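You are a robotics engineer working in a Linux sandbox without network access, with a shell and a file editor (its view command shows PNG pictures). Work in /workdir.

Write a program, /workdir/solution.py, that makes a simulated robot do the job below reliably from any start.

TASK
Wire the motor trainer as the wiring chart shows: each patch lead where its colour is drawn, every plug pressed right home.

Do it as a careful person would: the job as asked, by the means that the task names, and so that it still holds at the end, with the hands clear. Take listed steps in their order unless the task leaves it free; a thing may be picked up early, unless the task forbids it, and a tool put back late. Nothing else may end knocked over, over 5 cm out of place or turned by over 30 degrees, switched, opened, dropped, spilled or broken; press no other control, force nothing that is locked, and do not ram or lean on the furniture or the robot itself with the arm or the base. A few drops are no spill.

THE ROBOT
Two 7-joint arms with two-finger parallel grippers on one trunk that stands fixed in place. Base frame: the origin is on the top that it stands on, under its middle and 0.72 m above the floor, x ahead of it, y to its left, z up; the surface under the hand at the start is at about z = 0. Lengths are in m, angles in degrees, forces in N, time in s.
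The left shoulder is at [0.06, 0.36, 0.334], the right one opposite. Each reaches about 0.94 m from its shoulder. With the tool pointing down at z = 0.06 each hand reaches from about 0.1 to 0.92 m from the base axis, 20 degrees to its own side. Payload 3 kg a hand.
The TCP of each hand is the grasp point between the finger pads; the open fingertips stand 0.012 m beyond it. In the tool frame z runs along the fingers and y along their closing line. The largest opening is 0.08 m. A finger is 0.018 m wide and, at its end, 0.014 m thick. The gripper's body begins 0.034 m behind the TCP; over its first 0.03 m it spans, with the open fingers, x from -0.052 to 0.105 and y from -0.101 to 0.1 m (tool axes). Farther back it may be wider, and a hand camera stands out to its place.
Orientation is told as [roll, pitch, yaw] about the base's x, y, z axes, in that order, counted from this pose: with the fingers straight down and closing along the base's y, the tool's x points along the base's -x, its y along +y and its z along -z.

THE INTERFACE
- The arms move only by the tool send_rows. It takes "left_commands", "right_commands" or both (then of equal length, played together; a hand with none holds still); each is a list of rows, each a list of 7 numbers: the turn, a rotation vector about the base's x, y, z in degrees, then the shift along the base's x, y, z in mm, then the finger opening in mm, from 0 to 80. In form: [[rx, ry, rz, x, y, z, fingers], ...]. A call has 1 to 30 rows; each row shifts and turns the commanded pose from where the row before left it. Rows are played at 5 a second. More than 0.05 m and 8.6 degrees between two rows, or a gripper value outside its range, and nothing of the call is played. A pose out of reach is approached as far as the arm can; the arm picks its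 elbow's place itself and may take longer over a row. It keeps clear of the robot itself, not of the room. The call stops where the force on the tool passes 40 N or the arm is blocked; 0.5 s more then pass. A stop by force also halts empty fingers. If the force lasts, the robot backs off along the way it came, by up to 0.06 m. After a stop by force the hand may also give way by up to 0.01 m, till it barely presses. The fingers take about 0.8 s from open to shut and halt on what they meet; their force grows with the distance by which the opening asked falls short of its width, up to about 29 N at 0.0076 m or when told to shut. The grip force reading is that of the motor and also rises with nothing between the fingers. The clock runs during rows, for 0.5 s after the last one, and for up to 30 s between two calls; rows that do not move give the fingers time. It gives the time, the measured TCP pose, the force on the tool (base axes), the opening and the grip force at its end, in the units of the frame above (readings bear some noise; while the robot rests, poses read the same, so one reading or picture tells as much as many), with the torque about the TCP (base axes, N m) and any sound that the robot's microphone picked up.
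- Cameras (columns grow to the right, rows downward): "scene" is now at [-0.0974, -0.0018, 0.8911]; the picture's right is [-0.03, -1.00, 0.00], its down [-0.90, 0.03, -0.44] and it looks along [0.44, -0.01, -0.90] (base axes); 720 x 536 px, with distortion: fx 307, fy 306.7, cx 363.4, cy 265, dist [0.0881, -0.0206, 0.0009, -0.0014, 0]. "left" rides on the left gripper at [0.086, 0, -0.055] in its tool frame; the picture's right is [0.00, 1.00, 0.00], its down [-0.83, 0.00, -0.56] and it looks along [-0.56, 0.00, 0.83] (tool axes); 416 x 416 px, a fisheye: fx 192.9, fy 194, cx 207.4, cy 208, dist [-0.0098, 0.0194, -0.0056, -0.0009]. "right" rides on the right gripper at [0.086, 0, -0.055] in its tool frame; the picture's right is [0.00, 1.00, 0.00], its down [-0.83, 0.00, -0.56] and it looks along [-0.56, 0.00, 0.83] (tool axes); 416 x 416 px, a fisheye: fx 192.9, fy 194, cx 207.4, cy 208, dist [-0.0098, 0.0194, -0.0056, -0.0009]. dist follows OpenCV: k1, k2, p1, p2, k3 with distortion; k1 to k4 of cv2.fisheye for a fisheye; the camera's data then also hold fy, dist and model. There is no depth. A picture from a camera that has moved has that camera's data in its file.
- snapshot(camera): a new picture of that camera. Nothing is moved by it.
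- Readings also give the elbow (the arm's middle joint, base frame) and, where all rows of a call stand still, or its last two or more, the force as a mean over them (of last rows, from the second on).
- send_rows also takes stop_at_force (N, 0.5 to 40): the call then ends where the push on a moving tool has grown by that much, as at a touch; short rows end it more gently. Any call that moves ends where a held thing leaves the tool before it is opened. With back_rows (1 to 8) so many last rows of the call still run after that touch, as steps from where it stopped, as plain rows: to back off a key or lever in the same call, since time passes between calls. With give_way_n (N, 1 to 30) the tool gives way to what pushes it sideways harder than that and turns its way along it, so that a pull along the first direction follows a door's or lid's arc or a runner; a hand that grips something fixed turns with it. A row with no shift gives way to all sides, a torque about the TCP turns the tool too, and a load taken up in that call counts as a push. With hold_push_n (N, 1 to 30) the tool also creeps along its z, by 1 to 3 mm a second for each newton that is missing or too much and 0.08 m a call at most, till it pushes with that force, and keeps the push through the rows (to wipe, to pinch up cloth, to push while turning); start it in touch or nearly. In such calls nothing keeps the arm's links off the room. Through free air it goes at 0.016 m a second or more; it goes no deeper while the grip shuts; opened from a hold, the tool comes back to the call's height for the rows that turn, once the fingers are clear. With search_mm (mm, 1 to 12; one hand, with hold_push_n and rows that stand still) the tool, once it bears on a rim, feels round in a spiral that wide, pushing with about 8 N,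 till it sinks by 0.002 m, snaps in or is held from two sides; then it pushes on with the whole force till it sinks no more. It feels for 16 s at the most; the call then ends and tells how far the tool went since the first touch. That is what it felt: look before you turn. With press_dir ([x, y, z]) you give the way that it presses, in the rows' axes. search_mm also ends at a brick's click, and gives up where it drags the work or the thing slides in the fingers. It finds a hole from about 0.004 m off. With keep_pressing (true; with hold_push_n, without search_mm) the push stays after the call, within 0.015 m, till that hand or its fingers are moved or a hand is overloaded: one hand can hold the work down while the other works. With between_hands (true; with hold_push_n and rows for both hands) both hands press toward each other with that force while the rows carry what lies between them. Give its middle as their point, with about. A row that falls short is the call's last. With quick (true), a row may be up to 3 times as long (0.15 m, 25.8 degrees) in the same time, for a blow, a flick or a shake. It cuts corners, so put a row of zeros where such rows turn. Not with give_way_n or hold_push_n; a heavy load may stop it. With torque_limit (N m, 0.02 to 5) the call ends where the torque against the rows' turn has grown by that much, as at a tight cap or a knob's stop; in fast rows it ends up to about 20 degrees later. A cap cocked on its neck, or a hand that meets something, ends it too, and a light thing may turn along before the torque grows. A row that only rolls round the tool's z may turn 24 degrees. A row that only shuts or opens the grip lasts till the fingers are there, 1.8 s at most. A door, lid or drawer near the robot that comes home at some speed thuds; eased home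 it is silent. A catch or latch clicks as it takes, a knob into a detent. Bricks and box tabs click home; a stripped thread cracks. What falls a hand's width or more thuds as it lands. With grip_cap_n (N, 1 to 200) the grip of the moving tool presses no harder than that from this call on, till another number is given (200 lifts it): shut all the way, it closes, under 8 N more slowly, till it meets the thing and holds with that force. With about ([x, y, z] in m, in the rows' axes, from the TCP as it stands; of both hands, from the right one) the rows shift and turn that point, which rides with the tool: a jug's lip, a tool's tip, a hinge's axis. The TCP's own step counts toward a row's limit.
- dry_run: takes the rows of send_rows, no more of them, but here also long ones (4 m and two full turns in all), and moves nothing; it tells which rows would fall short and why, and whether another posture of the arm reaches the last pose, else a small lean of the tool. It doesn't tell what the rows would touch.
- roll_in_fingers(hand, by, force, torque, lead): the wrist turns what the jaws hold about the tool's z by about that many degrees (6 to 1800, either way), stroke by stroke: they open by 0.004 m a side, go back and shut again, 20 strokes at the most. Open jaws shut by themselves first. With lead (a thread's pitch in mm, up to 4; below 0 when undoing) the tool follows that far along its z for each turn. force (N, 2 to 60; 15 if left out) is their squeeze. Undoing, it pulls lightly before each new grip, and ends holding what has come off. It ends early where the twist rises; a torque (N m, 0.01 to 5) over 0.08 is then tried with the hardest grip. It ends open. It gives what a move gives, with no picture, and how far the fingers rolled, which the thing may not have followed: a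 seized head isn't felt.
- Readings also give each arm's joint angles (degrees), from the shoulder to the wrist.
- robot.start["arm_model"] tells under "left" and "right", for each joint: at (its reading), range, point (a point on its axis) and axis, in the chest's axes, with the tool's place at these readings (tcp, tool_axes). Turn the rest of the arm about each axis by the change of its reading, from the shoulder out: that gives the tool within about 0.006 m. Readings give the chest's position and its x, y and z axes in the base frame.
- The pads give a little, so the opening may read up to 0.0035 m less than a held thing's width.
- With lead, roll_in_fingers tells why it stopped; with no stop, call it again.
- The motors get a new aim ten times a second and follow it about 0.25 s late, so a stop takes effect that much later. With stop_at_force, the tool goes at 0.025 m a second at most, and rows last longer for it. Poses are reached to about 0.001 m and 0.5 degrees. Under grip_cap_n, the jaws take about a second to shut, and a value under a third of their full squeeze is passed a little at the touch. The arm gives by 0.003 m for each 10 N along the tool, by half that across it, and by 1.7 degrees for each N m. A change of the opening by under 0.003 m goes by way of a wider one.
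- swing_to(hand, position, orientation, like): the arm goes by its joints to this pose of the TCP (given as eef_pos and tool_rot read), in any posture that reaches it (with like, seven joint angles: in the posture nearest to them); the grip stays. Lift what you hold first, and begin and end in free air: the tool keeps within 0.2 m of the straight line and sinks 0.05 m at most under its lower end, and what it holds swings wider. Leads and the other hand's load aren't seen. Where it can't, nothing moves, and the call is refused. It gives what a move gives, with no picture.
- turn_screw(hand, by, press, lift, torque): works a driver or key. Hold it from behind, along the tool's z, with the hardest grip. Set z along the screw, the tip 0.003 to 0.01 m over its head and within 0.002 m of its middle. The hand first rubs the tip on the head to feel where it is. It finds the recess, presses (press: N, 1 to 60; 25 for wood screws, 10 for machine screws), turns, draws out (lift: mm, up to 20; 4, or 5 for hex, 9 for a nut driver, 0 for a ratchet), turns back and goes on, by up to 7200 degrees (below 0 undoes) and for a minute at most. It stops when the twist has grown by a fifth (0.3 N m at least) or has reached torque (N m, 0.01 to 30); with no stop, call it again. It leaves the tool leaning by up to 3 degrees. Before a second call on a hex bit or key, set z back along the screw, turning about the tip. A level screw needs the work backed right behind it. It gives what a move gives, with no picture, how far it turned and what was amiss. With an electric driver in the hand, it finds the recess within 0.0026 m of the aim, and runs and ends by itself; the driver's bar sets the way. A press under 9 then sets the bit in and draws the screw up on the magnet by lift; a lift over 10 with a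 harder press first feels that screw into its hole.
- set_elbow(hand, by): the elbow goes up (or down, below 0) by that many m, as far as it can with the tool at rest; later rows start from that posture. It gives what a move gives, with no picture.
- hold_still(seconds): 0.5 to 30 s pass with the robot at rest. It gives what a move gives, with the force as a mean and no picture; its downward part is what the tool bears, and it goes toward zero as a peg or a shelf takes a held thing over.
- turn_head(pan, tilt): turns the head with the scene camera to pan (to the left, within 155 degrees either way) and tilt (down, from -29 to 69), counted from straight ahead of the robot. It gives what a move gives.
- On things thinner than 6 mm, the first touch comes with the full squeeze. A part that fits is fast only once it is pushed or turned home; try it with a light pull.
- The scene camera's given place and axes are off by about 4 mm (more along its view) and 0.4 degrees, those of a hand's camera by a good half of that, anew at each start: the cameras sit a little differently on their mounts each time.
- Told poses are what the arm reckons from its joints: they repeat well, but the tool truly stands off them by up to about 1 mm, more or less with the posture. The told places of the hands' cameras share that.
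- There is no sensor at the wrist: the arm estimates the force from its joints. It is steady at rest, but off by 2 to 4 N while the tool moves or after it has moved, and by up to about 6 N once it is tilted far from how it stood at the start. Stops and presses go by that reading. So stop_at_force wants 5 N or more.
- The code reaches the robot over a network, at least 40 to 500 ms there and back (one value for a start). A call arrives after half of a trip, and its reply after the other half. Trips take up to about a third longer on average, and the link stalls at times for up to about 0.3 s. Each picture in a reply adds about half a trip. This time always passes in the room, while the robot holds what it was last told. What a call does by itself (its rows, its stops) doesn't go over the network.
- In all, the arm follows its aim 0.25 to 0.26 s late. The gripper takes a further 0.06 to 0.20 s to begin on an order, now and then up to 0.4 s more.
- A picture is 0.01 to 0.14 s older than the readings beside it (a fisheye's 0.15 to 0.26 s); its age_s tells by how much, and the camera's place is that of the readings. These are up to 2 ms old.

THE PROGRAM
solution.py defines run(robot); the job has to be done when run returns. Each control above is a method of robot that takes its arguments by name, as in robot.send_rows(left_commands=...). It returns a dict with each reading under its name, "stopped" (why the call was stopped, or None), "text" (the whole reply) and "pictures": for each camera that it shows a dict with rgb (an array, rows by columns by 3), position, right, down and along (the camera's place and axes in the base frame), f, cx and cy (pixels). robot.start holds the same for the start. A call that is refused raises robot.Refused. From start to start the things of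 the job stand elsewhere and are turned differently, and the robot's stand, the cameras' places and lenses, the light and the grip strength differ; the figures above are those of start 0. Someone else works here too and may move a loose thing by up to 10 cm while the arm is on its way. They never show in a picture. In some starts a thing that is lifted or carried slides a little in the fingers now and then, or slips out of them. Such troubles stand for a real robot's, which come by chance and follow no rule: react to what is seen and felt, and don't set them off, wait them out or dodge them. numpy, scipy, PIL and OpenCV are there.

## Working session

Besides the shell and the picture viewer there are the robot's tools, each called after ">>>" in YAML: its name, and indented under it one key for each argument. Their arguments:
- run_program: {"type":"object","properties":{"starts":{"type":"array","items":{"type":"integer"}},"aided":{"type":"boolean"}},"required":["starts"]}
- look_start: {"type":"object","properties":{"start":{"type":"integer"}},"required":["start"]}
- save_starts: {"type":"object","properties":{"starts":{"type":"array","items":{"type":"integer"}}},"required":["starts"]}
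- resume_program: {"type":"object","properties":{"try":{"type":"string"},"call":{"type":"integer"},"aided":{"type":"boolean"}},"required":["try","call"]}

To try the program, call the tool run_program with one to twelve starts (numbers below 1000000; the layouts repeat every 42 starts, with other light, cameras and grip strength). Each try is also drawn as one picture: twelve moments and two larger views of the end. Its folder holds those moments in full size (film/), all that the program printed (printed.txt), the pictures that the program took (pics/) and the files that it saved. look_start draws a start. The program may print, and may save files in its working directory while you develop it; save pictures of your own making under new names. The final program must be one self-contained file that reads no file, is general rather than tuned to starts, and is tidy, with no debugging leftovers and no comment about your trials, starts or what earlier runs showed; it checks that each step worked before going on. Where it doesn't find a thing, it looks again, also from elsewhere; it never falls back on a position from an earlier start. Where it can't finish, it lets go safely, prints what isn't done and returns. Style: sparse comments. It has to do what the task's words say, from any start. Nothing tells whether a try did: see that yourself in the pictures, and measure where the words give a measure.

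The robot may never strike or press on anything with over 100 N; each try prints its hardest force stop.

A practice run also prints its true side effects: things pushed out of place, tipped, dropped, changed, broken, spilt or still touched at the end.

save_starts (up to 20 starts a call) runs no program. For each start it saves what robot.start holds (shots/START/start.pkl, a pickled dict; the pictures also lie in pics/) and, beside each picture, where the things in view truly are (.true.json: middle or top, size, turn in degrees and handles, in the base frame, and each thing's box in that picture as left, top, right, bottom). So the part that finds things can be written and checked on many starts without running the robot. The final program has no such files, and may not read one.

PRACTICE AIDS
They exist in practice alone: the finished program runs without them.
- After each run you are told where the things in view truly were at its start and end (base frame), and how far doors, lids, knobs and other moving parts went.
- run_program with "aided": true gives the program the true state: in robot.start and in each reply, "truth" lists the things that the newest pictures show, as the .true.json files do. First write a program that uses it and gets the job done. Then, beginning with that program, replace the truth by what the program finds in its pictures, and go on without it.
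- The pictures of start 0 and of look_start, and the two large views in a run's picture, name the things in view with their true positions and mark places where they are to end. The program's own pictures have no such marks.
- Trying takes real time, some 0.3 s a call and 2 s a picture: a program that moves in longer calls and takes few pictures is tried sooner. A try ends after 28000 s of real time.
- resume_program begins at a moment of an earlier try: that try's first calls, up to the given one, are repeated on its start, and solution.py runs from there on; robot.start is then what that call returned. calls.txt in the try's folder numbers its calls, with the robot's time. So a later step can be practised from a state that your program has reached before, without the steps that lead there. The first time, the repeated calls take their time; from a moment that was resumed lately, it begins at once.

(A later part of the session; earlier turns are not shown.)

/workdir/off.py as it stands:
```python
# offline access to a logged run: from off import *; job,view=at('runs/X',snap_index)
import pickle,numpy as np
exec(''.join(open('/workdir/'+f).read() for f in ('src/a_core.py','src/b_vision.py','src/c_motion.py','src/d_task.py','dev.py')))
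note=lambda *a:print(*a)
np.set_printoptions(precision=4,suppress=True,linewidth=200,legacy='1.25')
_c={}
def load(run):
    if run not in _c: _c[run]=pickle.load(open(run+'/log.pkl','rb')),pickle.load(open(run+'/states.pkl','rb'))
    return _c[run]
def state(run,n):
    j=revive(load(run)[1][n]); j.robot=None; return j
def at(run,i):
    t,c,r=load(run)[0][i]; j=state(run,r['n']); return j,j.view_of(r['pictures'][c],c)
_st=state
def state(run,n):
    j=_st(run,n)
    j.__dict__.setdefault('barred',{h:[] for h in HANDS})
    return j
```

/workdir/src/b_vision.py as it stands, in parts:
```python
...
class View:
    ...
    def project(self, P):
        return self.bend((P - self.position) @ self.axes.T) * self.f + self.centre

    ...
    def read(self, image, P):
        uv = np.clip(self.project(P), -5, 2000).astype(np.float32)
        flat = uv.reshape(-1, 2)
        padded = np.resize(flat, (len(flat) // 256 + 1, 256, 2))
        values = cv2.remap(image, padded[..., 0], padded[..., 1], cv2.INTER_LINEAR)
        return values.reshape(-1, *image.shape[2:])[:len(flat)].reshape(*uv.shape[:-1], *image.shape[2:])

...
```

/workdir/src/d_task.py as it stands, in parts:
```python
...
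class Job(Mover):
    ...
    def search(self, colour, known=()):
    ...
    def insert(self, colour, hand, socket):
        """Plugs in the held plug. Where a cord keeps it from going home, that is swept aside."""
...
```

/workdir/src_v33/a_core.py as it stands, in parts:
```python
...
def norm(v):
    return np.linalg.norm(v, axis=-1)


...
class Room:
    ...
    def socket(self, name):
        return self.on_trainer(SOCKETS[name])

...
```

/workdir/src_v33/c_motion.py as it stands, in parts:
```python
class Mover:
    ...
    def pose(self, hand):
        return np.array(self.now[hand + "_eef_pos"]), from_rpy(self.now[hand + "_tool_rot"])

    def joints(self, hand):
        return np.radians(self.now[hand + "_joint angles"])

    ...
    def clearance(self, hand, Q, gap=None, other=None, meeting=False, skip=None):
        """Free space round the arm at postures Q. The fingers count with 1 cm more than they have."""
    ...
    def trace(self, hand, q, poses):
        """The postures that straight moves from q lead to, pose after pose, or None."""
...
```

View /workdir/v/a.png

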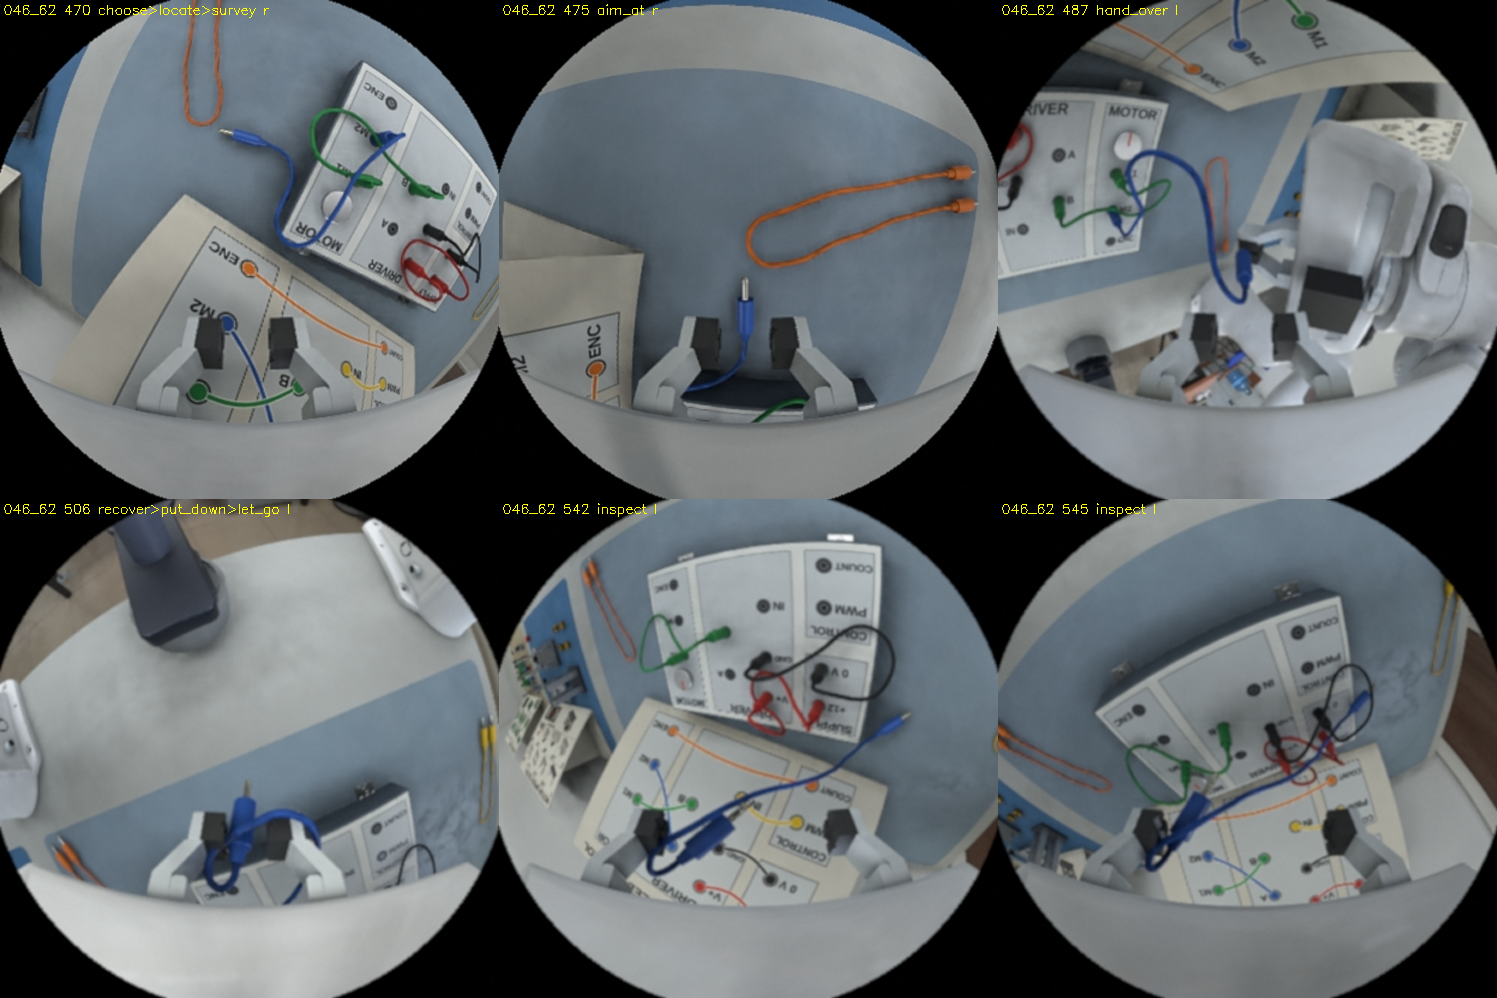

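```bash
cd /workdir && grep -n "TROUBLE\|=====\|REFUSED\|passed its\|heard: pop\|thud\|blocked" runs/046_start62/trace.txt | cut -c1-220 | sed -n '12,80p'; tail -150 runs/046_start62/trace.txt | grep -v "travel\|settle" | cut -c1-170 | head -120
```

```text
565:[498 942s 1087r]     insert>draw_in>line l [0.3577, -0.0218, 0.1356] [-3, 1, -134] F [0.6, 2.2, 0.8] gap 0.0109 stopped in row 10 (left hand): the force on the tool passed its limit at 172 N (the readin
566:[498 942s 1087r] TROUBLE the left arm did not get where it was sent
595:[526 1018s 1227r] TROUBLE something holds the left hand back
603:[534 1038s 1262r]     recover>withdraw>rise>ease>line l [0.1925, -0.0048, 0.3525] [-16, -37, -87] F [2.6, 3.5, 0.5] gap 0.0787 heard: pop 
636:[554 1070s 1313r] ===== yellow
645:[560 1080s 1327r] TROUBLE the fingers met something beside the yellow plug
659:[573 1115s 1376r] ===== yellow
691:[602 1168s 1467r] ===== orange
724:[632 1227s 1563r] ===== yellow
779:[680 1322s 1727r] ===== yellow
836:[731 1423s 1878r]     choose>locate>survey>swing>travel><genexpr> l [0.2402, -0.3345, 0.1642] [0, 18, 0] F [0.8, 2.1, 1.1] gap 0.0217 heard: thud, thud 
874:[767 1485s 1967r] ===== blue
889:[779 1508s 1997r] TROUBLE the blue lead cannot be taken anywhere
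895:[785 1530s 2028r]     choose>locate>survey>swing>travel><genexpr> l [0.2996, -0.2368, 0.1744] [0, 6, 17] F [1.4, 3.9, 2.1] gap 0.0217 heard: thud 
901:[790 1535s 2034r] ===== orange
956:[838 1634s 2171r] ===== orange
982:[861 1670s 2216r] ===== orange
1044:[916 1785s 2355r] ===== blue
1089:[955 1862s 2443r]     insert>press>pull>line r [0.3387, -0.0657, 0.0778] [0, 0, -45] F [2.7, 0.7, -0.8] gap 0.0109 heard: pop 
1118:[980 1908s 2504r] ===== blue
1222:[1074 2096s 2705r]     press_again>take_seated>grip l [0.3875, 0.102, 0.0604] [-1, 0, -120] F [1.4, 12.4, 7.7] gap 0.0127 stopped in row 1 (left hand): the force on the tool passed its limit at 40 N (the readings
[1002 1947s 2541r]     hand_over>ease>line r [0.3413, -0.1781, 0.2491] [26, -32, 75] F [3.1, 1.5, -2.4] gap 0.0214 
[1006 1960s 2559r]     insert>draw_in>line l [0.4021, -0.0002, 0.1359] [0, 0, -120] F [-0.7, 3.0, 1.3] gap 0.0115 
[1007 1961s 2561r]     insert>feel_home>line l [0.4013, 0.0005, 0.0852] [0, 0, -120] F [0.1, 4.2, 1.3] gap 0.0115 
[1008 1961s 2562r] snap 142 left insert>feel_home
[1009 1963s 2564r]     insert>feel_home>line l [0.4149, -0.0045, 0.0845] [0, 0, -120] F [-0.2, 5.4, 0.8] gap 0.0115 
[1010 1965s 2568r]     insert>feel_home>line l [0.4153, -0.0043, 0.0733] [0, 0, -120] F [-0.4, 5.1, 0.6] gap 0.0115 stopped in row 10 (left hand): the force on the tool c
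[1011 1966s 2570r]     insert>feel_home>line l [0.4152, -0.0046, 0.081] [0, 0, -120] F [-0.5, 4.7, 1.7] gap 0.0115 
[1012 1968s 2574r]     insert>feel_home>line l [0.3879, 0.0041, 0.0847] [0, 0, -120] F [0.2, 4.8, 1.5] gap 0.0115 
[1013 1971s 2579r]     insert>feel_home>line l [0.3882, 0.0041, 0.0734] [0, 0, -120] F [0.2, 4.7, 0.9] gap 0.0115 stopped in row 10 (left hand): the force on the tool cha
[1014 1972s 2581r]     insert>feel_home>line l [0.3884, 0.0044, 0.0808] [0, 0, -120] F [0.4, 4.3, 1.7] gap 0.0115 
[1014 1972s 2581r] felt [0.0013 0.0014]
[1015 1973s 2582r]     insert>press>line l [0.4018, -0.0006, 0.0787] [0, 0, -120] F [0.3, 4.5, 1.5] gap 0.0115 
[1016 1976s 2589r]     insert>press>line l [0.403, -0.0014, 0.0599] [0, 0, -120] F [4.2, 4.2, 1.8] gap 0.0115 stopped in row 15 (left hand): the force on the tool changed
[1016 1976s 2589r] short [ 0.0012 -0.0006  0.0026] False
[1017 1978s 2591r]     insert>press>line l [0.4029, -0.0015, 0.0597] [0, 0, -120] F [4.2, 4.8, 2.3] gap 0.0115 stopped in row 4 (left hand): the force on the tool changed
[1017 1978s 2591r] short [ 0.0011 -0.0007  0.0024] False
[1018 1980s 2594r]     insert>press>pull>line l [0.4026, -0.0015, 0.0779] [0, 0, -120] F [0.9, 4.6, 1.4] gap 0.0115 
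[1019 1981s 2596r]     insert>feel_home>line l [0.4017, -0.0005, 0.0849] [0, 0, -120] F [1.0, 4.0, 1.5] gap 0.0115 
[1020 1981s 2597r] snap 143 left insert>feel_home
[1021 1982s 2599r]     insert>feel_home>line l [0.3886, -0.0054, 0.0845] [0, 0, -120] F [0.9, 3.3, 1.5] gap 0.0115 
[1022 1985s 2604r]     insert>feel_home>line l [0.3885, -0.0051, 0.0733] [0, 0, -120] F [0.2, 4.3, 2.1] gap 0.0115 stopped in row 10 (left hand): the force on the tool ch
[1023 1986s 2605r]     insert>feel_home>line l [0.3887, -0.0051, 0.0811] [0, 0, -120] F [0.2, 4.2, 1.5] gap 0.0115 
[1024 1987s 2607r]     insert>feel_home>line l [0.4123, -0.0098, 0.0844] [0, 0, -120] F [0.1, 3.1, 1.9] gap 0.0115 
[1025 1990s 2611r]     insert>feel_home>line l [0.4123, -0.0099, 0.0733] [0, 0, -120] F [0.0, 3.3, 2.5] gap 0.0115 stopped in row 11 (left hand): the force on the tool ch
[1026 1991s 2613r]     insert>feel_home>line l [0.4122, -0.0097, 0.0811] [0, 0, -120] F [1.1, 3.3, 1.6] gap 0.0115 
[1026 1991s 2613r] felt [0.0013 0.0013]
[1027 1997s 2625r]     insert>sweep>through l [0.3833, -0.0008, 0.0736] [0, 0, -120] F [-0.3, 5.1, 0.9] gap 0.0115 
[1028 1999s 2629r]     insert>sweep>through l [0.4012, -0.0001, 0.0769] [0, 0, -120] F [0.1, 3.2, 0.5] gap 0.0115 
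[1029 1999s 2630r] snap 144 left insert
[1029 1999s 2630r] 
[1030 2000s 2632r]     insert>press>line l [0.4019, -0.0004, 0.0794] [0, 0, -120] F [0.1, 3.1, 0.5] gap 0.0115 
[1031 2004s 2639r]     insert>press>line l [0.4029, -0.0015, 0.0574] [0, 0, -120] F [1.5, 3.6, 2.4] gap 0.0115 heard: snap stopped in row 15 (left hand): the force on the
[1031 2004s 2639r] short [ 0.0011 -0.0007  0.0001] True
[1032 2006s 2641r]     insert>let_go>grip l [0.4019, -0.0002, 0.0574] [0, 0, -120] F [0.4, 4.0, 1.6] gap 0.0205 
[1033 2007s 2644r]     insert>let_go>ease>line l [0.4007, -0.0, 0.0803] [0, 0, -120] F [-0.5, 4.3, -2.8] gap 0.0205 
[1034 2010s 2646r]     insert>let_go>ease>line l [0.4163, 0.0258, 0.1175] [0, 0, -120] F [0.1, 3.6, 1.3] gap 0.0205 
[1035 2017s 2648r]     insert>let_go>rise>ease>line l [0.4163, 0.0256, 0.265] [0, 0, -120] F [-0.3, 3.7, 0.4] gap 0.0205 
[1037 2018s 2649r] snap 145 left insert>let_go
[1040 2025s 2653r]     press_again>take_seated>grip r [0.2079, -0.8942, 0.4123] [2, 4, -61] F [2.9, 0.4, -0.4] gap 0.0195 
[1044 2033s 2657r]     press_again>take_seated>line r [0.3806, -0.0638, 0.0966] [0, 0, 150] F [1.8, 0.3, -0.6] gap 0.0195 
[1045 2035s 2659r]     press_again>take_seated>line r [0.3811, -0.0641, 0.0582] [0, 0, 150] F [2.6, 1.4, 0.4] gap 0.0195 
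[1046 2037s 2661r]     press_again>take_seated>grip r [0.3812, -0.0639, 0.0584] [0, 0, 150] F [2.9, 2.7, 0.4] gap 0.0112 
[1047 2038s 2663r]     press_again>line r [0.3812, -0.0639, 0.0584] [0, 0, 150] F [1.7, 1.3, 0.6] gap 0.0112 stopped in row 3 (right hand): the force on the tool changed 
[1048 2040s 2664r]     press_again>let_go>grip r [0.3812, -0.0639, 0.0585] [0, 0, 150] F [1.8, 1.6, -0.1] gap 0.0201 
[1049 2041s 2666r]     press_again>let_go>ease>line r [0.3805, -0.0636, 0.0828] [0, 0, 150] F [1.2, 1.5, -1.4] gap 0.0201 
[1050 2044s 2669r]     press_again>let_go>ease>line r [0.4065, -0.0793, 0.1176] [0, 0, 150] F [1.3, 0.6, -0.4] gap 0.0201 
[1051 2051s 2672r]     press_again>let_go>rise>ease>line r [0.4068, -0.0789, 0.2644] [0, 0, 150] F [2.2, 0.7, -0.7] gap 0.0201 
[1053 2052s 2674r] snap 146 right press_again>let_go
[1054 2053s 2674r]     press_again>take_seated>grip r [0.4068, -0.0789, 0.2646] [0, 0, 150] F [1.9, 0.7, -0.3] gap 0.0201 
[1056 2057s 2676r]     press_again>take_seated>line r [0.3543, -0.0021, 0.0958] [0, 0, -105] F [2.1, -0.7, 1.3] gap 0.0205 
[1057 2060s 2679r]     press_again>take_seated>line r [0.3541, -0.0016, 0.0576] [0, 0, -105] F [2.5, 1.0, 0.7] gap 0.0201 
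[1058 2061s 2681r]     press_again>take_seated>grip r [0.3543, -0.0017, 0.0578] [0, 0, -105] F [3.8, 0.7, 0.5] gap 0.0115 
[1059 2062s 2682r]     press_again>line r [0.3547, -0.0017, 0.0579] [0, 0, -105] F [4.1, 0.6, -0.2] gap 0.0112 stopped in row 3 (right hand): the force on the tool change
[1060 2064s 2684r]     press_again>let_go>grip r [0.3547, -0.0017, 0.0579] [0, 0, -105] F [3.2, 0.5, -0.3] gap 0.0201 
[1061 2066s 2686r]     press_again>let_go>ease>line r [0.3542, -0.0022, 0.0819] [0, 0, -105] F [1.6, 1.0, -1.7] gap 0.0201 
[1062 2068s 2689r]     press_again>let_go>ease>line r [0.3624, 0.027, 0.1181] [0, 0, -105] F [1.7, 0.8, 0.3] gap 0.0201 
[1063 2075s 2692r]     press_again>let_go>rise>ease>line r [0.3622, 0.0272, 0.2647] [0, 0, -105] F [0.8, 0.3, -0.1] gap 0.0201 
[1065 2076s 2693r] snap 147 right press_again>let_go
[1069 2086s 2698r]     press_again>take_seated>grip l [0.2072, 0.8945, 0.4123] [-2, 4, 61] F [0.6, 2.8, 1.7] gap 0.0205 
[1072 2093s 2701r]     press_again>take_seated>line l [0.3856, 0.0985, 0.096] [0, 0, -120] F [0.2, 3.8, 1.8] gap 0.0205 
[1073 2095s 2703r]     press_again>take_seated>line l [0.3859, 0.0988, 0.0586] [0, 0, -120] F [0.6, 2.8, 3.3] gap 0.0205 
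[1074 2096s 2705r]     press_again>take_seated>grip l [0.3875, 0.102, 0.0604] [-1, 0, -120] F [1.4, 12.4, 7.7] gap 0.0127 stopped in row 1 (left hand): the force on the t
[1075 2098s 2707r]     press_again>line l [0.3867, 0.1024, 0.0604] [-2, 1, -120] F [0.6, 5.7, 2.6] gap 0.0102 stopped in row 2 (left hand): the force on the tool changed 
[1076 2099s 2710r]     press_again>let_go>grip l [0.3869, 0.102, 0.0602] [-1, 1, -120] F [1.0, 3.6, 1.8] gap 0.0201 
[1077 2101s 2712r]     press_again>let_go>ease>line l [0.3867, 0.1021, 0.0854] [-1, 1, -120] F [0.1, 3.3, 0.6] gap 0.0201 
[1078 2104s 2715r]     press_again>let_go>ease>line l [0.4017, 0.1284, 0.1206] [-1, 1, -120] F [-0.7, 3.9, 2.1] gap 0.0201 
[1079 2110s 2717r]     press_again>let_go>rise>ease>line l [0.4015, 0.1283, 0.2651] [-1, 1, -120] F [1.1, 4.4, 0.2] gap 0.0201 
[1081 2111s 2719r] snap 148 left press_again>let_go
[1082 2113s 2719r]     press_again>take_seated>grip l [0.4015, 0.1283, 0.2649] [-1, 1, -120] F [1.0, 4.3, 0.4] gap 0.0201 
[1084 2118s 2721r]     press_again>take_seated>line l [0.3796, 0.0424, 0.0962] [0, 0, 105] F [0.3, 3.7, 0.3] gap 0.0201 
[1085 2120s 2724r]     press_again>take_seated>line l [0.3798, 0.0433, 0.0578] [0, 0, 105] F [0.3, 3.2, 0.2] gap 0.0201 
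[1086 2121s 2725r]     press_again>take_seated>grip l [0.3802, 0.0435, 0.058] [0, 0, 105] F [2.5, 3.9, 1.0] gap 0.0112 
[1087 2123s 2727r]     press_again>line l [0.3803, 0.0434, 0.0578] [0, 0, 105] F [1.3, 3.7, 0.9] gap 0.0112 stopped in row 3 (left hand): the force on the tool changed by
[1088 2124s 2729r]     press_again>let_go>grip l [0.3803, 0.0434, 0.0578] [0, 0, 105] F [0.2, 3.5, 0.8] gap 0.0201 
[1089 2126s 2731r]     press_again>let_go>ease>line l [0.3802, 0.0436, 0.0828] [0, 0, 105] F [0.9, 3.5, 1.2] gap 0.0201 
[1090 2128s 2732r]     press_again>let_go>ease>line l [0.3876, 0.0137, 0.1183] [0, 0, 105] F [0.5, 3.6, 1.2] gap 0.0201 
[1091 2134s 2734r]     press_again>let_go>rise>ease>line l [0.4371, -0.0068, 0.2248] [0, 0, 105] F [0.4, 4.0, 0.7] gap 0.0201 
[1093 2135s 2735r] snap 149 left press_again>let_go
[1094 2137s 2736r]     press_again>take_seated>grip l [0.4372, -0.0068, 0.2249] [0, 0, 105] F [0.3, 4.1, 0.9] gap 0.0201 
[1096 2142s 2738r]     press_again>take_seated>line l [0.4236, 0.0993, 0.0964] [0, 0, -120] F [-0.7, 4.7, 2.0] gap 0.0205 
[1097 2144s 2741r]     press_again>take_seated>line l [0.4234, 0.0991, 0.0582] [0, 0, -120] F [-0.7, 3.9, 2.9] gap 0.0201 
[1098 2145s 2743r]     press_again>take_seated>grip l [0.4244, 0.0985, 0.0588] [0, 0, -120] F [1.6, 2.8, 1.6] gap 0.0115 
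[1099 2147s 2746r]     press_again>line l [0.4245, 0.0982, 0.0589] [0, 0, -120] F [-1.0, 3.3, 1.7] gap 0.0112 stopped in row 3 (left hand): the force on the tool changed 
[1100 2148s 2748r]     press_again>let_go>grip l [0.4235, 0.0992, 0.0588] [0, 0, -120] F [-0.7, 3.4, 0.6] gap 0.0205 
[1101 2150s 2750r]     press_again>let_go>ease>line l [0.4235, 0.0993, 0.0829] [0, 0, -120] F [0.8, 4.2, -1.2] gap 0.0201 
[1102 2153s 2751r]     press_again>let_go>ease>line l [0.4384, 0.1249, 0.1184] [0, 0, -120] F [0.2, 4.0, -0.4] gap 0.0201 
[1103 2159s 2754r]     press_again>let_go>rise>ease>line l [0.4385, 0.1254, 0.2652] [0, 0, -120] F [0.0, 3.2, 1.4] gap 0.0201 
[1105 2160s 2755r] snap 150 left press_again>let_go
[1106 2162s 2756r]     press_again>take_seated>grip l [0.4386, 0.1254, 0.2652] [0, 0, -120] F [0.1, 3.0, 1.3] gap 0.0201 
[1108 2166s 2757r]     press_again>take_seated>line l [0.4239, 0.0432, 0.0961] [0, 0, 120] F [-1.3, 4.3, 2.5] gap 0.0205 
[1109 2169s 2760r]     press_again>take_seated>line l [0.424, 0.043, 0.0578] [0, 0, 120] F [0.0, 5.0, 0.3] gap 0.0201 
[1110 2170s 2761r]     press_again>take_seated>grip l [0.424, 0.0431, 0.0579] [0, 0, 120] F [0.3, 5.1, 0.4] gap 0.0112 
[1111 2172s 2762r]     press_again>line l [0.4241, 0.0431, 0.0579] [0, 0, 120] F [0.1, 5.4, 0.9] gap 0.0112 stopped in row 3 (left hand): the force on the tool changed by
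[1112 2173s 2763r]     press_again>let_go>grip l [0.4241, 0.0431, 0.0578] [0, 0, 120] F [0.0, 5.0, 0.3] gap 0.0201 
[1113 2175s 2764r]     press_again>let_go>ease>line l [0.4232, 0.0429, 0.0827] [0, 0, 120] F [-0.4, 3.7, -0.2] gap 0.0201 
[1114 2177s 2766r]     press_again>let_go>ease>line l [0.4386, 0.0171, 0.118] [0, 0, 120] F [-0.1, 3.5, 0.3] gap 0.0201 
[1115 2184s 2769r]     press_again>let_go>rise>ease>line l [0.4385, 0.0171, 0.2651] [0, 0, 120] F [0.6, 4.1, 0.0] gap 0.0201 
[1117 2185s 2770r] snap 151 left press_again>let_go
[1120 2191s 2774r] snap 152 left inspect
[1123 2196s 2776r] snap 153 left inspect
[1126 2199s 2779r] snap 154 left inspect
[1126 2199s 2779r] +12 red 0.0 3 1.0
[1126 2199s 2779r] V+ red 0.0 3 1.0
[1126 2199s 2779r] COUNT orange 0.0 2 1.0
[1126 2199s 2779r] ENC orange 0.0 1 1.0
[1126 2199s 2779r] PWM yellow 0.0 2 1.0
[1126 2199s 2779r] IN yellow 0.0 2 1.0
[1126 2199s 2779r] B green 0.0 3 0.94
[1126 2199s 2779r] M1 green 0.0 2 1.0
[1126 2199s 2779r] A blue 0.01 3 0.88
[1126 2199s 2779r] M2 blue 0.0 2 1.0
[1126 2199s 2779r] GND black 0.0 3 0.82
[1126 2199s 2779r] 0 V black 0.0 3 0.51
[1127 2203s 2780r]     finish>withdraw>ease>line l [0.4086, -0.0683, 0.2472] [26, -11, 27] F [0.1, 3.8, -0.7] gap 0.0201 
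[1128 2206s 2781r]     finish>withdraw>rise>ease>line l [0.4087, -0.0676, 0.3011] [26, -11, 27] F [-0.9, 3.1, 0.3] gap 0.0201 
[1129 2207s 2782r]     finish>withdraw>grip l [0.4087, -0.0676, 0.3007] [26, -11, 27] F [-0.9, 3.2, 0.6] gap 0.0787 
[1132 2214s 2786r] snap 155 scene finish
[1132 2214s 2786r] 
```

```bash
cd /workdir && python3 - <<'EOF'
from off import *
import cv2
run='runs/046_start62'
log,_=load(run)
tiles=[]
for i,(t,c,r) in enumerate(log):
    if r['n'] in (542,545,548,1008,1020,1037,1053,1065,1081,1093,1105,1117,1120,1123,1126) or (680<r['n']<722 and 'insert' in t):
        j,v=at(run,i)
        P=j.room.socket('0 V')+0.015*Z
        uv=v.project(P); d=norm(P-v.position)
        s=int(0.06/d*193)
        im=cv2.getRectSubPix(r['pictures'][c]['rgb'],(2*s,2*s),tuple(map(float,uv)))
        im=cv2.resize(im,(330,330),interpolation=cv2.INTER_CUBIC)
        cv2.putText(im,'%d %s'%(r['n'],t[-14:]),(3,14),0,0.5,(255,255,0),1); tiles.append(im)
while len(tiles)%5: tiles.append(0*tiles[0])
cv2.imwrite('v/a.png',np.vstack([np.hstack(tiles[i:i+5]) for i in range(0,len(tiles),5)])[...,::-1])
EOF
```

```text
(no output)
```

View /workdir/v/a.png

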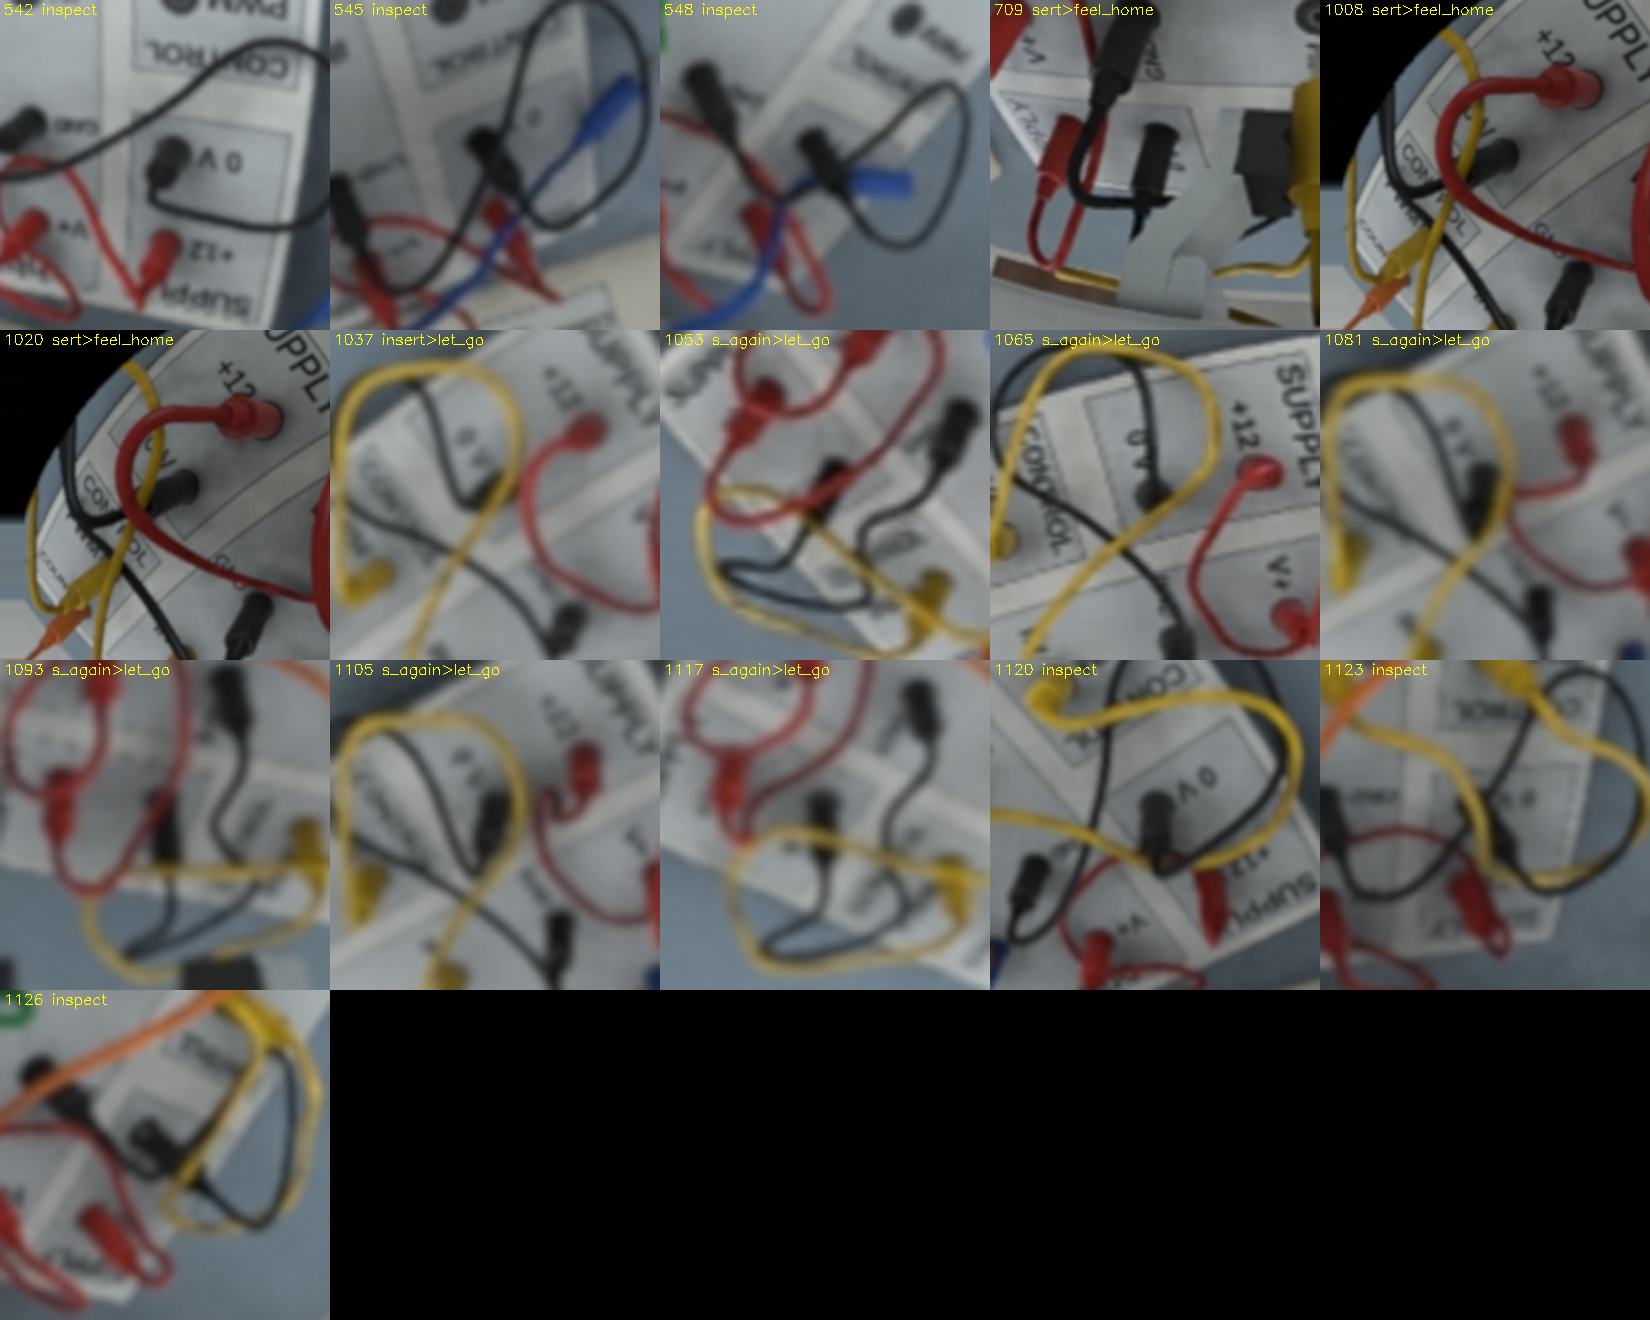

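```bash
cd /workdir && python3 - <<'EOF'
import glob,re
for d in sorted(glob.glob('runs/0[34]*_start*/trace.txt')):
    L=open(d).read().split('\n'); out=[]
    for i,l in enumerate(L):
        if ' press_again>line ' in l:
            g=L[i-1]
            z=lambda s:[float(x) for x in re.search(r'[lr] \[([^]]*)\]',s).group(1).split(',')]
            gap=lambda s:float(re.search(r'gap ([0-9.]*)',s).group(1))
            try: dz=z(g)[2]-z(l)[2]
            except: continue
            out.append('%s%.1f%s%s'%('S' if 'snap' in l else '',dz*1000,'!' if 'stopped' in g else '', '(%.1f>%.1f)'%(gap(g)*1000,gap(l)*1000) if not (0.0105<gap(g)<0.0119 and 0.0105<gap(l)<0.0119) else ''))
        if 'TROUBLE' in l and 'socket' in l and ('missed' in l or 'met' in l): out.append('T')
    if out: print(d.split('/')[1],' '.join(out))
EOF
python3 - <<'EOF'
import sys; sys.path.insert(0,'/workdir')
from off import *
for n in (515,548,553):
    j=state('/workdir/runs/046_start48',n)
    q=j.joints('left'); print(n,np.degrees(q),j.pose('left')[0],j.clearance('left',q[None]))
print(np.degrees(j.arms['left'].limits)); print(j.room.trainer,j.room.chart)
EOF
```

```text
038_start29 -0.1
038_start32 T T -0.1 -0.1 -0.6 -0.2 -0.5 0.1 -0.1 0.0 -0.2 0.0 0.0
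039_start35 T 0.3
039_start39 0.2 0.1 1.0 0.0 -0.2 0.0
044_start44 T T 0.0 -0.1 0.0 0.1 0.2 0.1 0.0 0.2 0.1 0.2
045_start42 0.1 0.0 0.0 0.0 0.0 -0.3 0.1 0.2 T 0.1 0.1 0.0
046_start62 0.0 -0.1 0.0!(12.7>10.2) 0.2 -0.1 0.0
515 [ -43.2   -8.9   12.7  158.7 -155.   -25.8  104. ] [0.2988 0.4249 0.1602] [0.0265]
548 [ -81.3   -9.5   27.6  160.4 -147.1  -29.2   74.9] [0.2577 0.4907 0.1601] [0.0264]
553 [-114.5  -38.6   80.7  113.3 -149.8  -32.7  118. ] [0.5545 0.5496 0.3616] [0.0174]
[[-164.  164.]
 [ -99.   99.]
 [-164.  164.]
 [   6.  174.]
 [-164.  164.]
 [ -33.  179.]
 [-209.  119.]]
[ 0.3644  0.119  -0.0724] [0.4939 0.2158 4.8025]
```

```bash
cd /workdir && ls runs/046_start62; for f in runs/0[2-4]*_start*/trace.txt; do n=$(grep -c "heard.*pop" $f); m=$(grep "heard.*pop" $f | grep -c "pull>"); [ $n -gt $m ] && echo $f $n $m && grep "heard.*pop" $f | grep -v "pull>" | cut -c1-150; done
```

```text
calls.txt
film
film.png
log.pkl
pics
printed.txt
solution.py
states.pkl
trace.txt
runs/021_start10/trace.txt 1 0
[369 603s 663r]     attempt>insert>let_go>rise>line l [0.3295, 0.0971, 0.2651] [0, -15, -135] F [-0.1, 0.7, -1.3] gap 0.0202 heard: pop 
runs/021_start2/trace.txt 1 0
[614 1008s 1374r]     attempt>pick>rise>line l [0.3673, -0.0093, 0.4405] [0, 9, -132] F [1.1, 0.3, 0.2] gap 0.0027 heard: pop, pop 
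runs/024_start23/trace.txt 1 0
[303 604s 87r]     insert>press>line l [0.3555, -0.0016, 0.0757] [0, -15, -90] F [-1.5, 0.4, 0.1] gap 0.0113 heard: pop 
runs/025_start14/trace.txt 3 2
[718 1172s 1572r]     recover>withdraw>line l [0.2884, 0.0866, 0.156] [0, -16, 15] F [0.6, 0.0, -0.5] gap 0.0202 heard: pop 
runs/025_start18/trace.txt 3 2
[418 710s 965r]     recover>withdraw>rise>line l [0.2182, 0.0265, 0.2087] [-3, 29, 62] F [-0.9, -0.7, 0.7] gap 0.0168 heard: pop stopped in row 3 (lef
runs/025_start2/trace.txt 15 11
[581 934s 1160r]     insert>let_go>rise>line l [0.3053, 0.1244, 0.311] [0, -15, -120] F [0.0, -2.4, -3.7] gap 0.0202 heard: pop 
[699 1131s 1413r]     recover>withdraw>line l [0.3991, 0.0569, 0.3302] [-26, -26, -55] F [0.7, 1.5, -2.0] gap 0.0252 heard: pop, thud stopped in row 4
[1718 2904s 3463r]     plug_anew>insert>let_go>rise>line r [0.3612, -0.0494, 0.265] [0, -15, -150] F [-3.9, 1.0, -2.5] gap 0.0202 heard: pop 
[1771 2986s 3528r]     insert>let_go>line l [0.3235, -0.0379, 0.1104] [0, -15, -60] F [-1.0, 0.3, 1.1] gap 0.0197 heard: pop 
runs/025_start27/trace.txt 12 11
[1081 1857s 2208r]     insert>let_go>rise>line r [0.3275, 0.0655, 0.128] [0, -15, 90] F [1.0, -2.9, -0.1] gap 0.0198 heard: pop stopped in row 3 (righ
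runs/025_start3/trace.txt 39 38
[132 234s 262r]     insert>let_go>rise>line r [0.3625, 0.0247, 0.2631] [0, -15, -105] F [2.3, -3.6, -4.9] gap 0.0202 heard: pop 
runs/025_start5/trace.txt 8 7
[871 1435s 2023r]     plug_anew>rise>line l [0.3876, 0.098, 0.4407] [0, -15, 165] F [0.6, -0.3, 0.8] gap 0.0115 heard: pop, pop 
runs/025_start9/trace.txt 3 2
[399 703s 845r]     plug_anew>rise>line r [0.2876, -0.0642, 0.4404] [0, -15, 150] F [0.0, -0.1, 0.0] gap 0.0112 heard: pop, thud 
runs/027_start15/trace.txt 2 1
[142 234s 222r]     recover>withdraw>ease>line r [0.413, 0.0163, 0.1924] [-3, -2, -136] F [-8.4, -3.2, -9.2] gap 0.0784 heard: pop 
runs/028_start38/trace.txt 8 6
[526 939s 853r]     recover>withdraw>rise>ease>line r [0.2679, 0.0633, 0.1282] [-4, 7, 79] F [10.6, -9.1, -6.7] gap 0.076 heard: pop stopped in row 2 
[753 1346s 1290r]     hand_over>swing l [0.3494, 0.2334, 0.1534] [-22, -29, -105] F [-0.1, 0.2, 0.4] gap 0.0029 heard: pop stopped (left hand): the fo
runs/029_start17/trace.txt 9 8
[1125 1948s 1947r]     insert>let_go>rise>ease>line r [0.4324, 0.2263, 0.2652] [0, 0, -105] F [0.7, 0.9, -2.6] gap 0.02 heard: pop 
runs/029_start26/trace.txt 3 1
[951 1749s 1595r]     recover>withdraw>ease>line r [0.3159, -0.0826, 0.1544] [0, 0, 46] F [-0.1, 0.5, -0.1] gap 0.0792 heard: pop stopped in row 1 (ri
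[962 1766s 1615r]     recover>withdraw r [0.3511, -0.0907, 0.2304] [15, -2, 44] F [-0.7, 1.1, -0.3] gap 0.0792 heard: pop, thud stopped (right hand): 
runs/029_start38/trace.txt 3 0
[857 1585s 1474r]     recover>withdraw>line l [0.3197, 0.1653, 0.1993] [-4, -3, -120] F [-6.8, -5.8, -13.4] gap 0.0302 heard: pop stopped in row 4 (le
[858 1589s 1477r]     recover>withdraw l [0.2073, 0.8943, 0.4128] [-3, 4, 61] F [0.4, 0.8, -1.7] gap 0.0313 heard: pop 
[1034 1918s 1753r]     recover>withdraw r [0.3163, 0.0366, 0.194] [-6, -2, 73] F [-2.2, 1.2, -1.5] gap 0.0799 heard: pop stopped (right hand): the for
runs/037_start26/trace.txt 1 0
[984 1816s 57r]     test>let_go>rise>ease>line r [0.3173, -0.083, 0.1925] [1, 0, 46] F [3.2, 5.9, -6.5] gap 0.0198 heard: pop stopped in row 4 (right 
runs/038_start29/trace.txt 1 0
[174 290s 593r]     insert>let_go>ease>line r [0.4455, 0.0636, 0.1162] [0, 0, -135] F [-2.4, 0.3, -0.7] gap 0.0202 heard: pop 
runs/039_start35/trace.txt 1 0
[162 288s 345r]     insert>let_go>ease>line r [0.3283, 0.0113, 0.115] [0, 0, 90] F [-0.8, 0.1, -2.1] gap 0.0196 heard: pop 
runs/039_start39/trace.txt 1 0
[523 1102s 1317r]     insert>draw_in>swing>line r [0.2781, -0.1653, 0.0995] [0, -16, -115] F [-0.8, -1.4, -2.6] gap 0.0111 heard: pop stopped in row 4
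runs/044_start44/trace.txt 10 9
[882 1464s 1735r]     plug_anew>rise>line l [0.3859, 0.0966, 0.4398] [0, 0, -120] F [-0.2, -0.1, -1.3] gap 0.0111 heard: pop 
runs/045_start42/trace.txt 5 3
[787 1450s 1461r]     plug_anew>rise>line r [0.3826, -0.0638, 0.4411] [0, 0, 150] F [-0.5, 1.4, -0.5] gap 0.0109 heard: pop 
[913 1678s 1671r]     plug_anew>rise>line l [0.3884, 0.0996, 0.4403] [0, 0, -120] F [1.0, 0.9, -0.5] gap 0.0106 heard: pop 
runs/046_start62/trace.txt 2 1
[534 1038s 1262r]     recover>withdraw>rise>ease>line l [0.1925, -0.0048, 0.3525] [-16, -37, -87] F [2.6, 3.5, 0.5] gap 0.0787 heard: pop 
```

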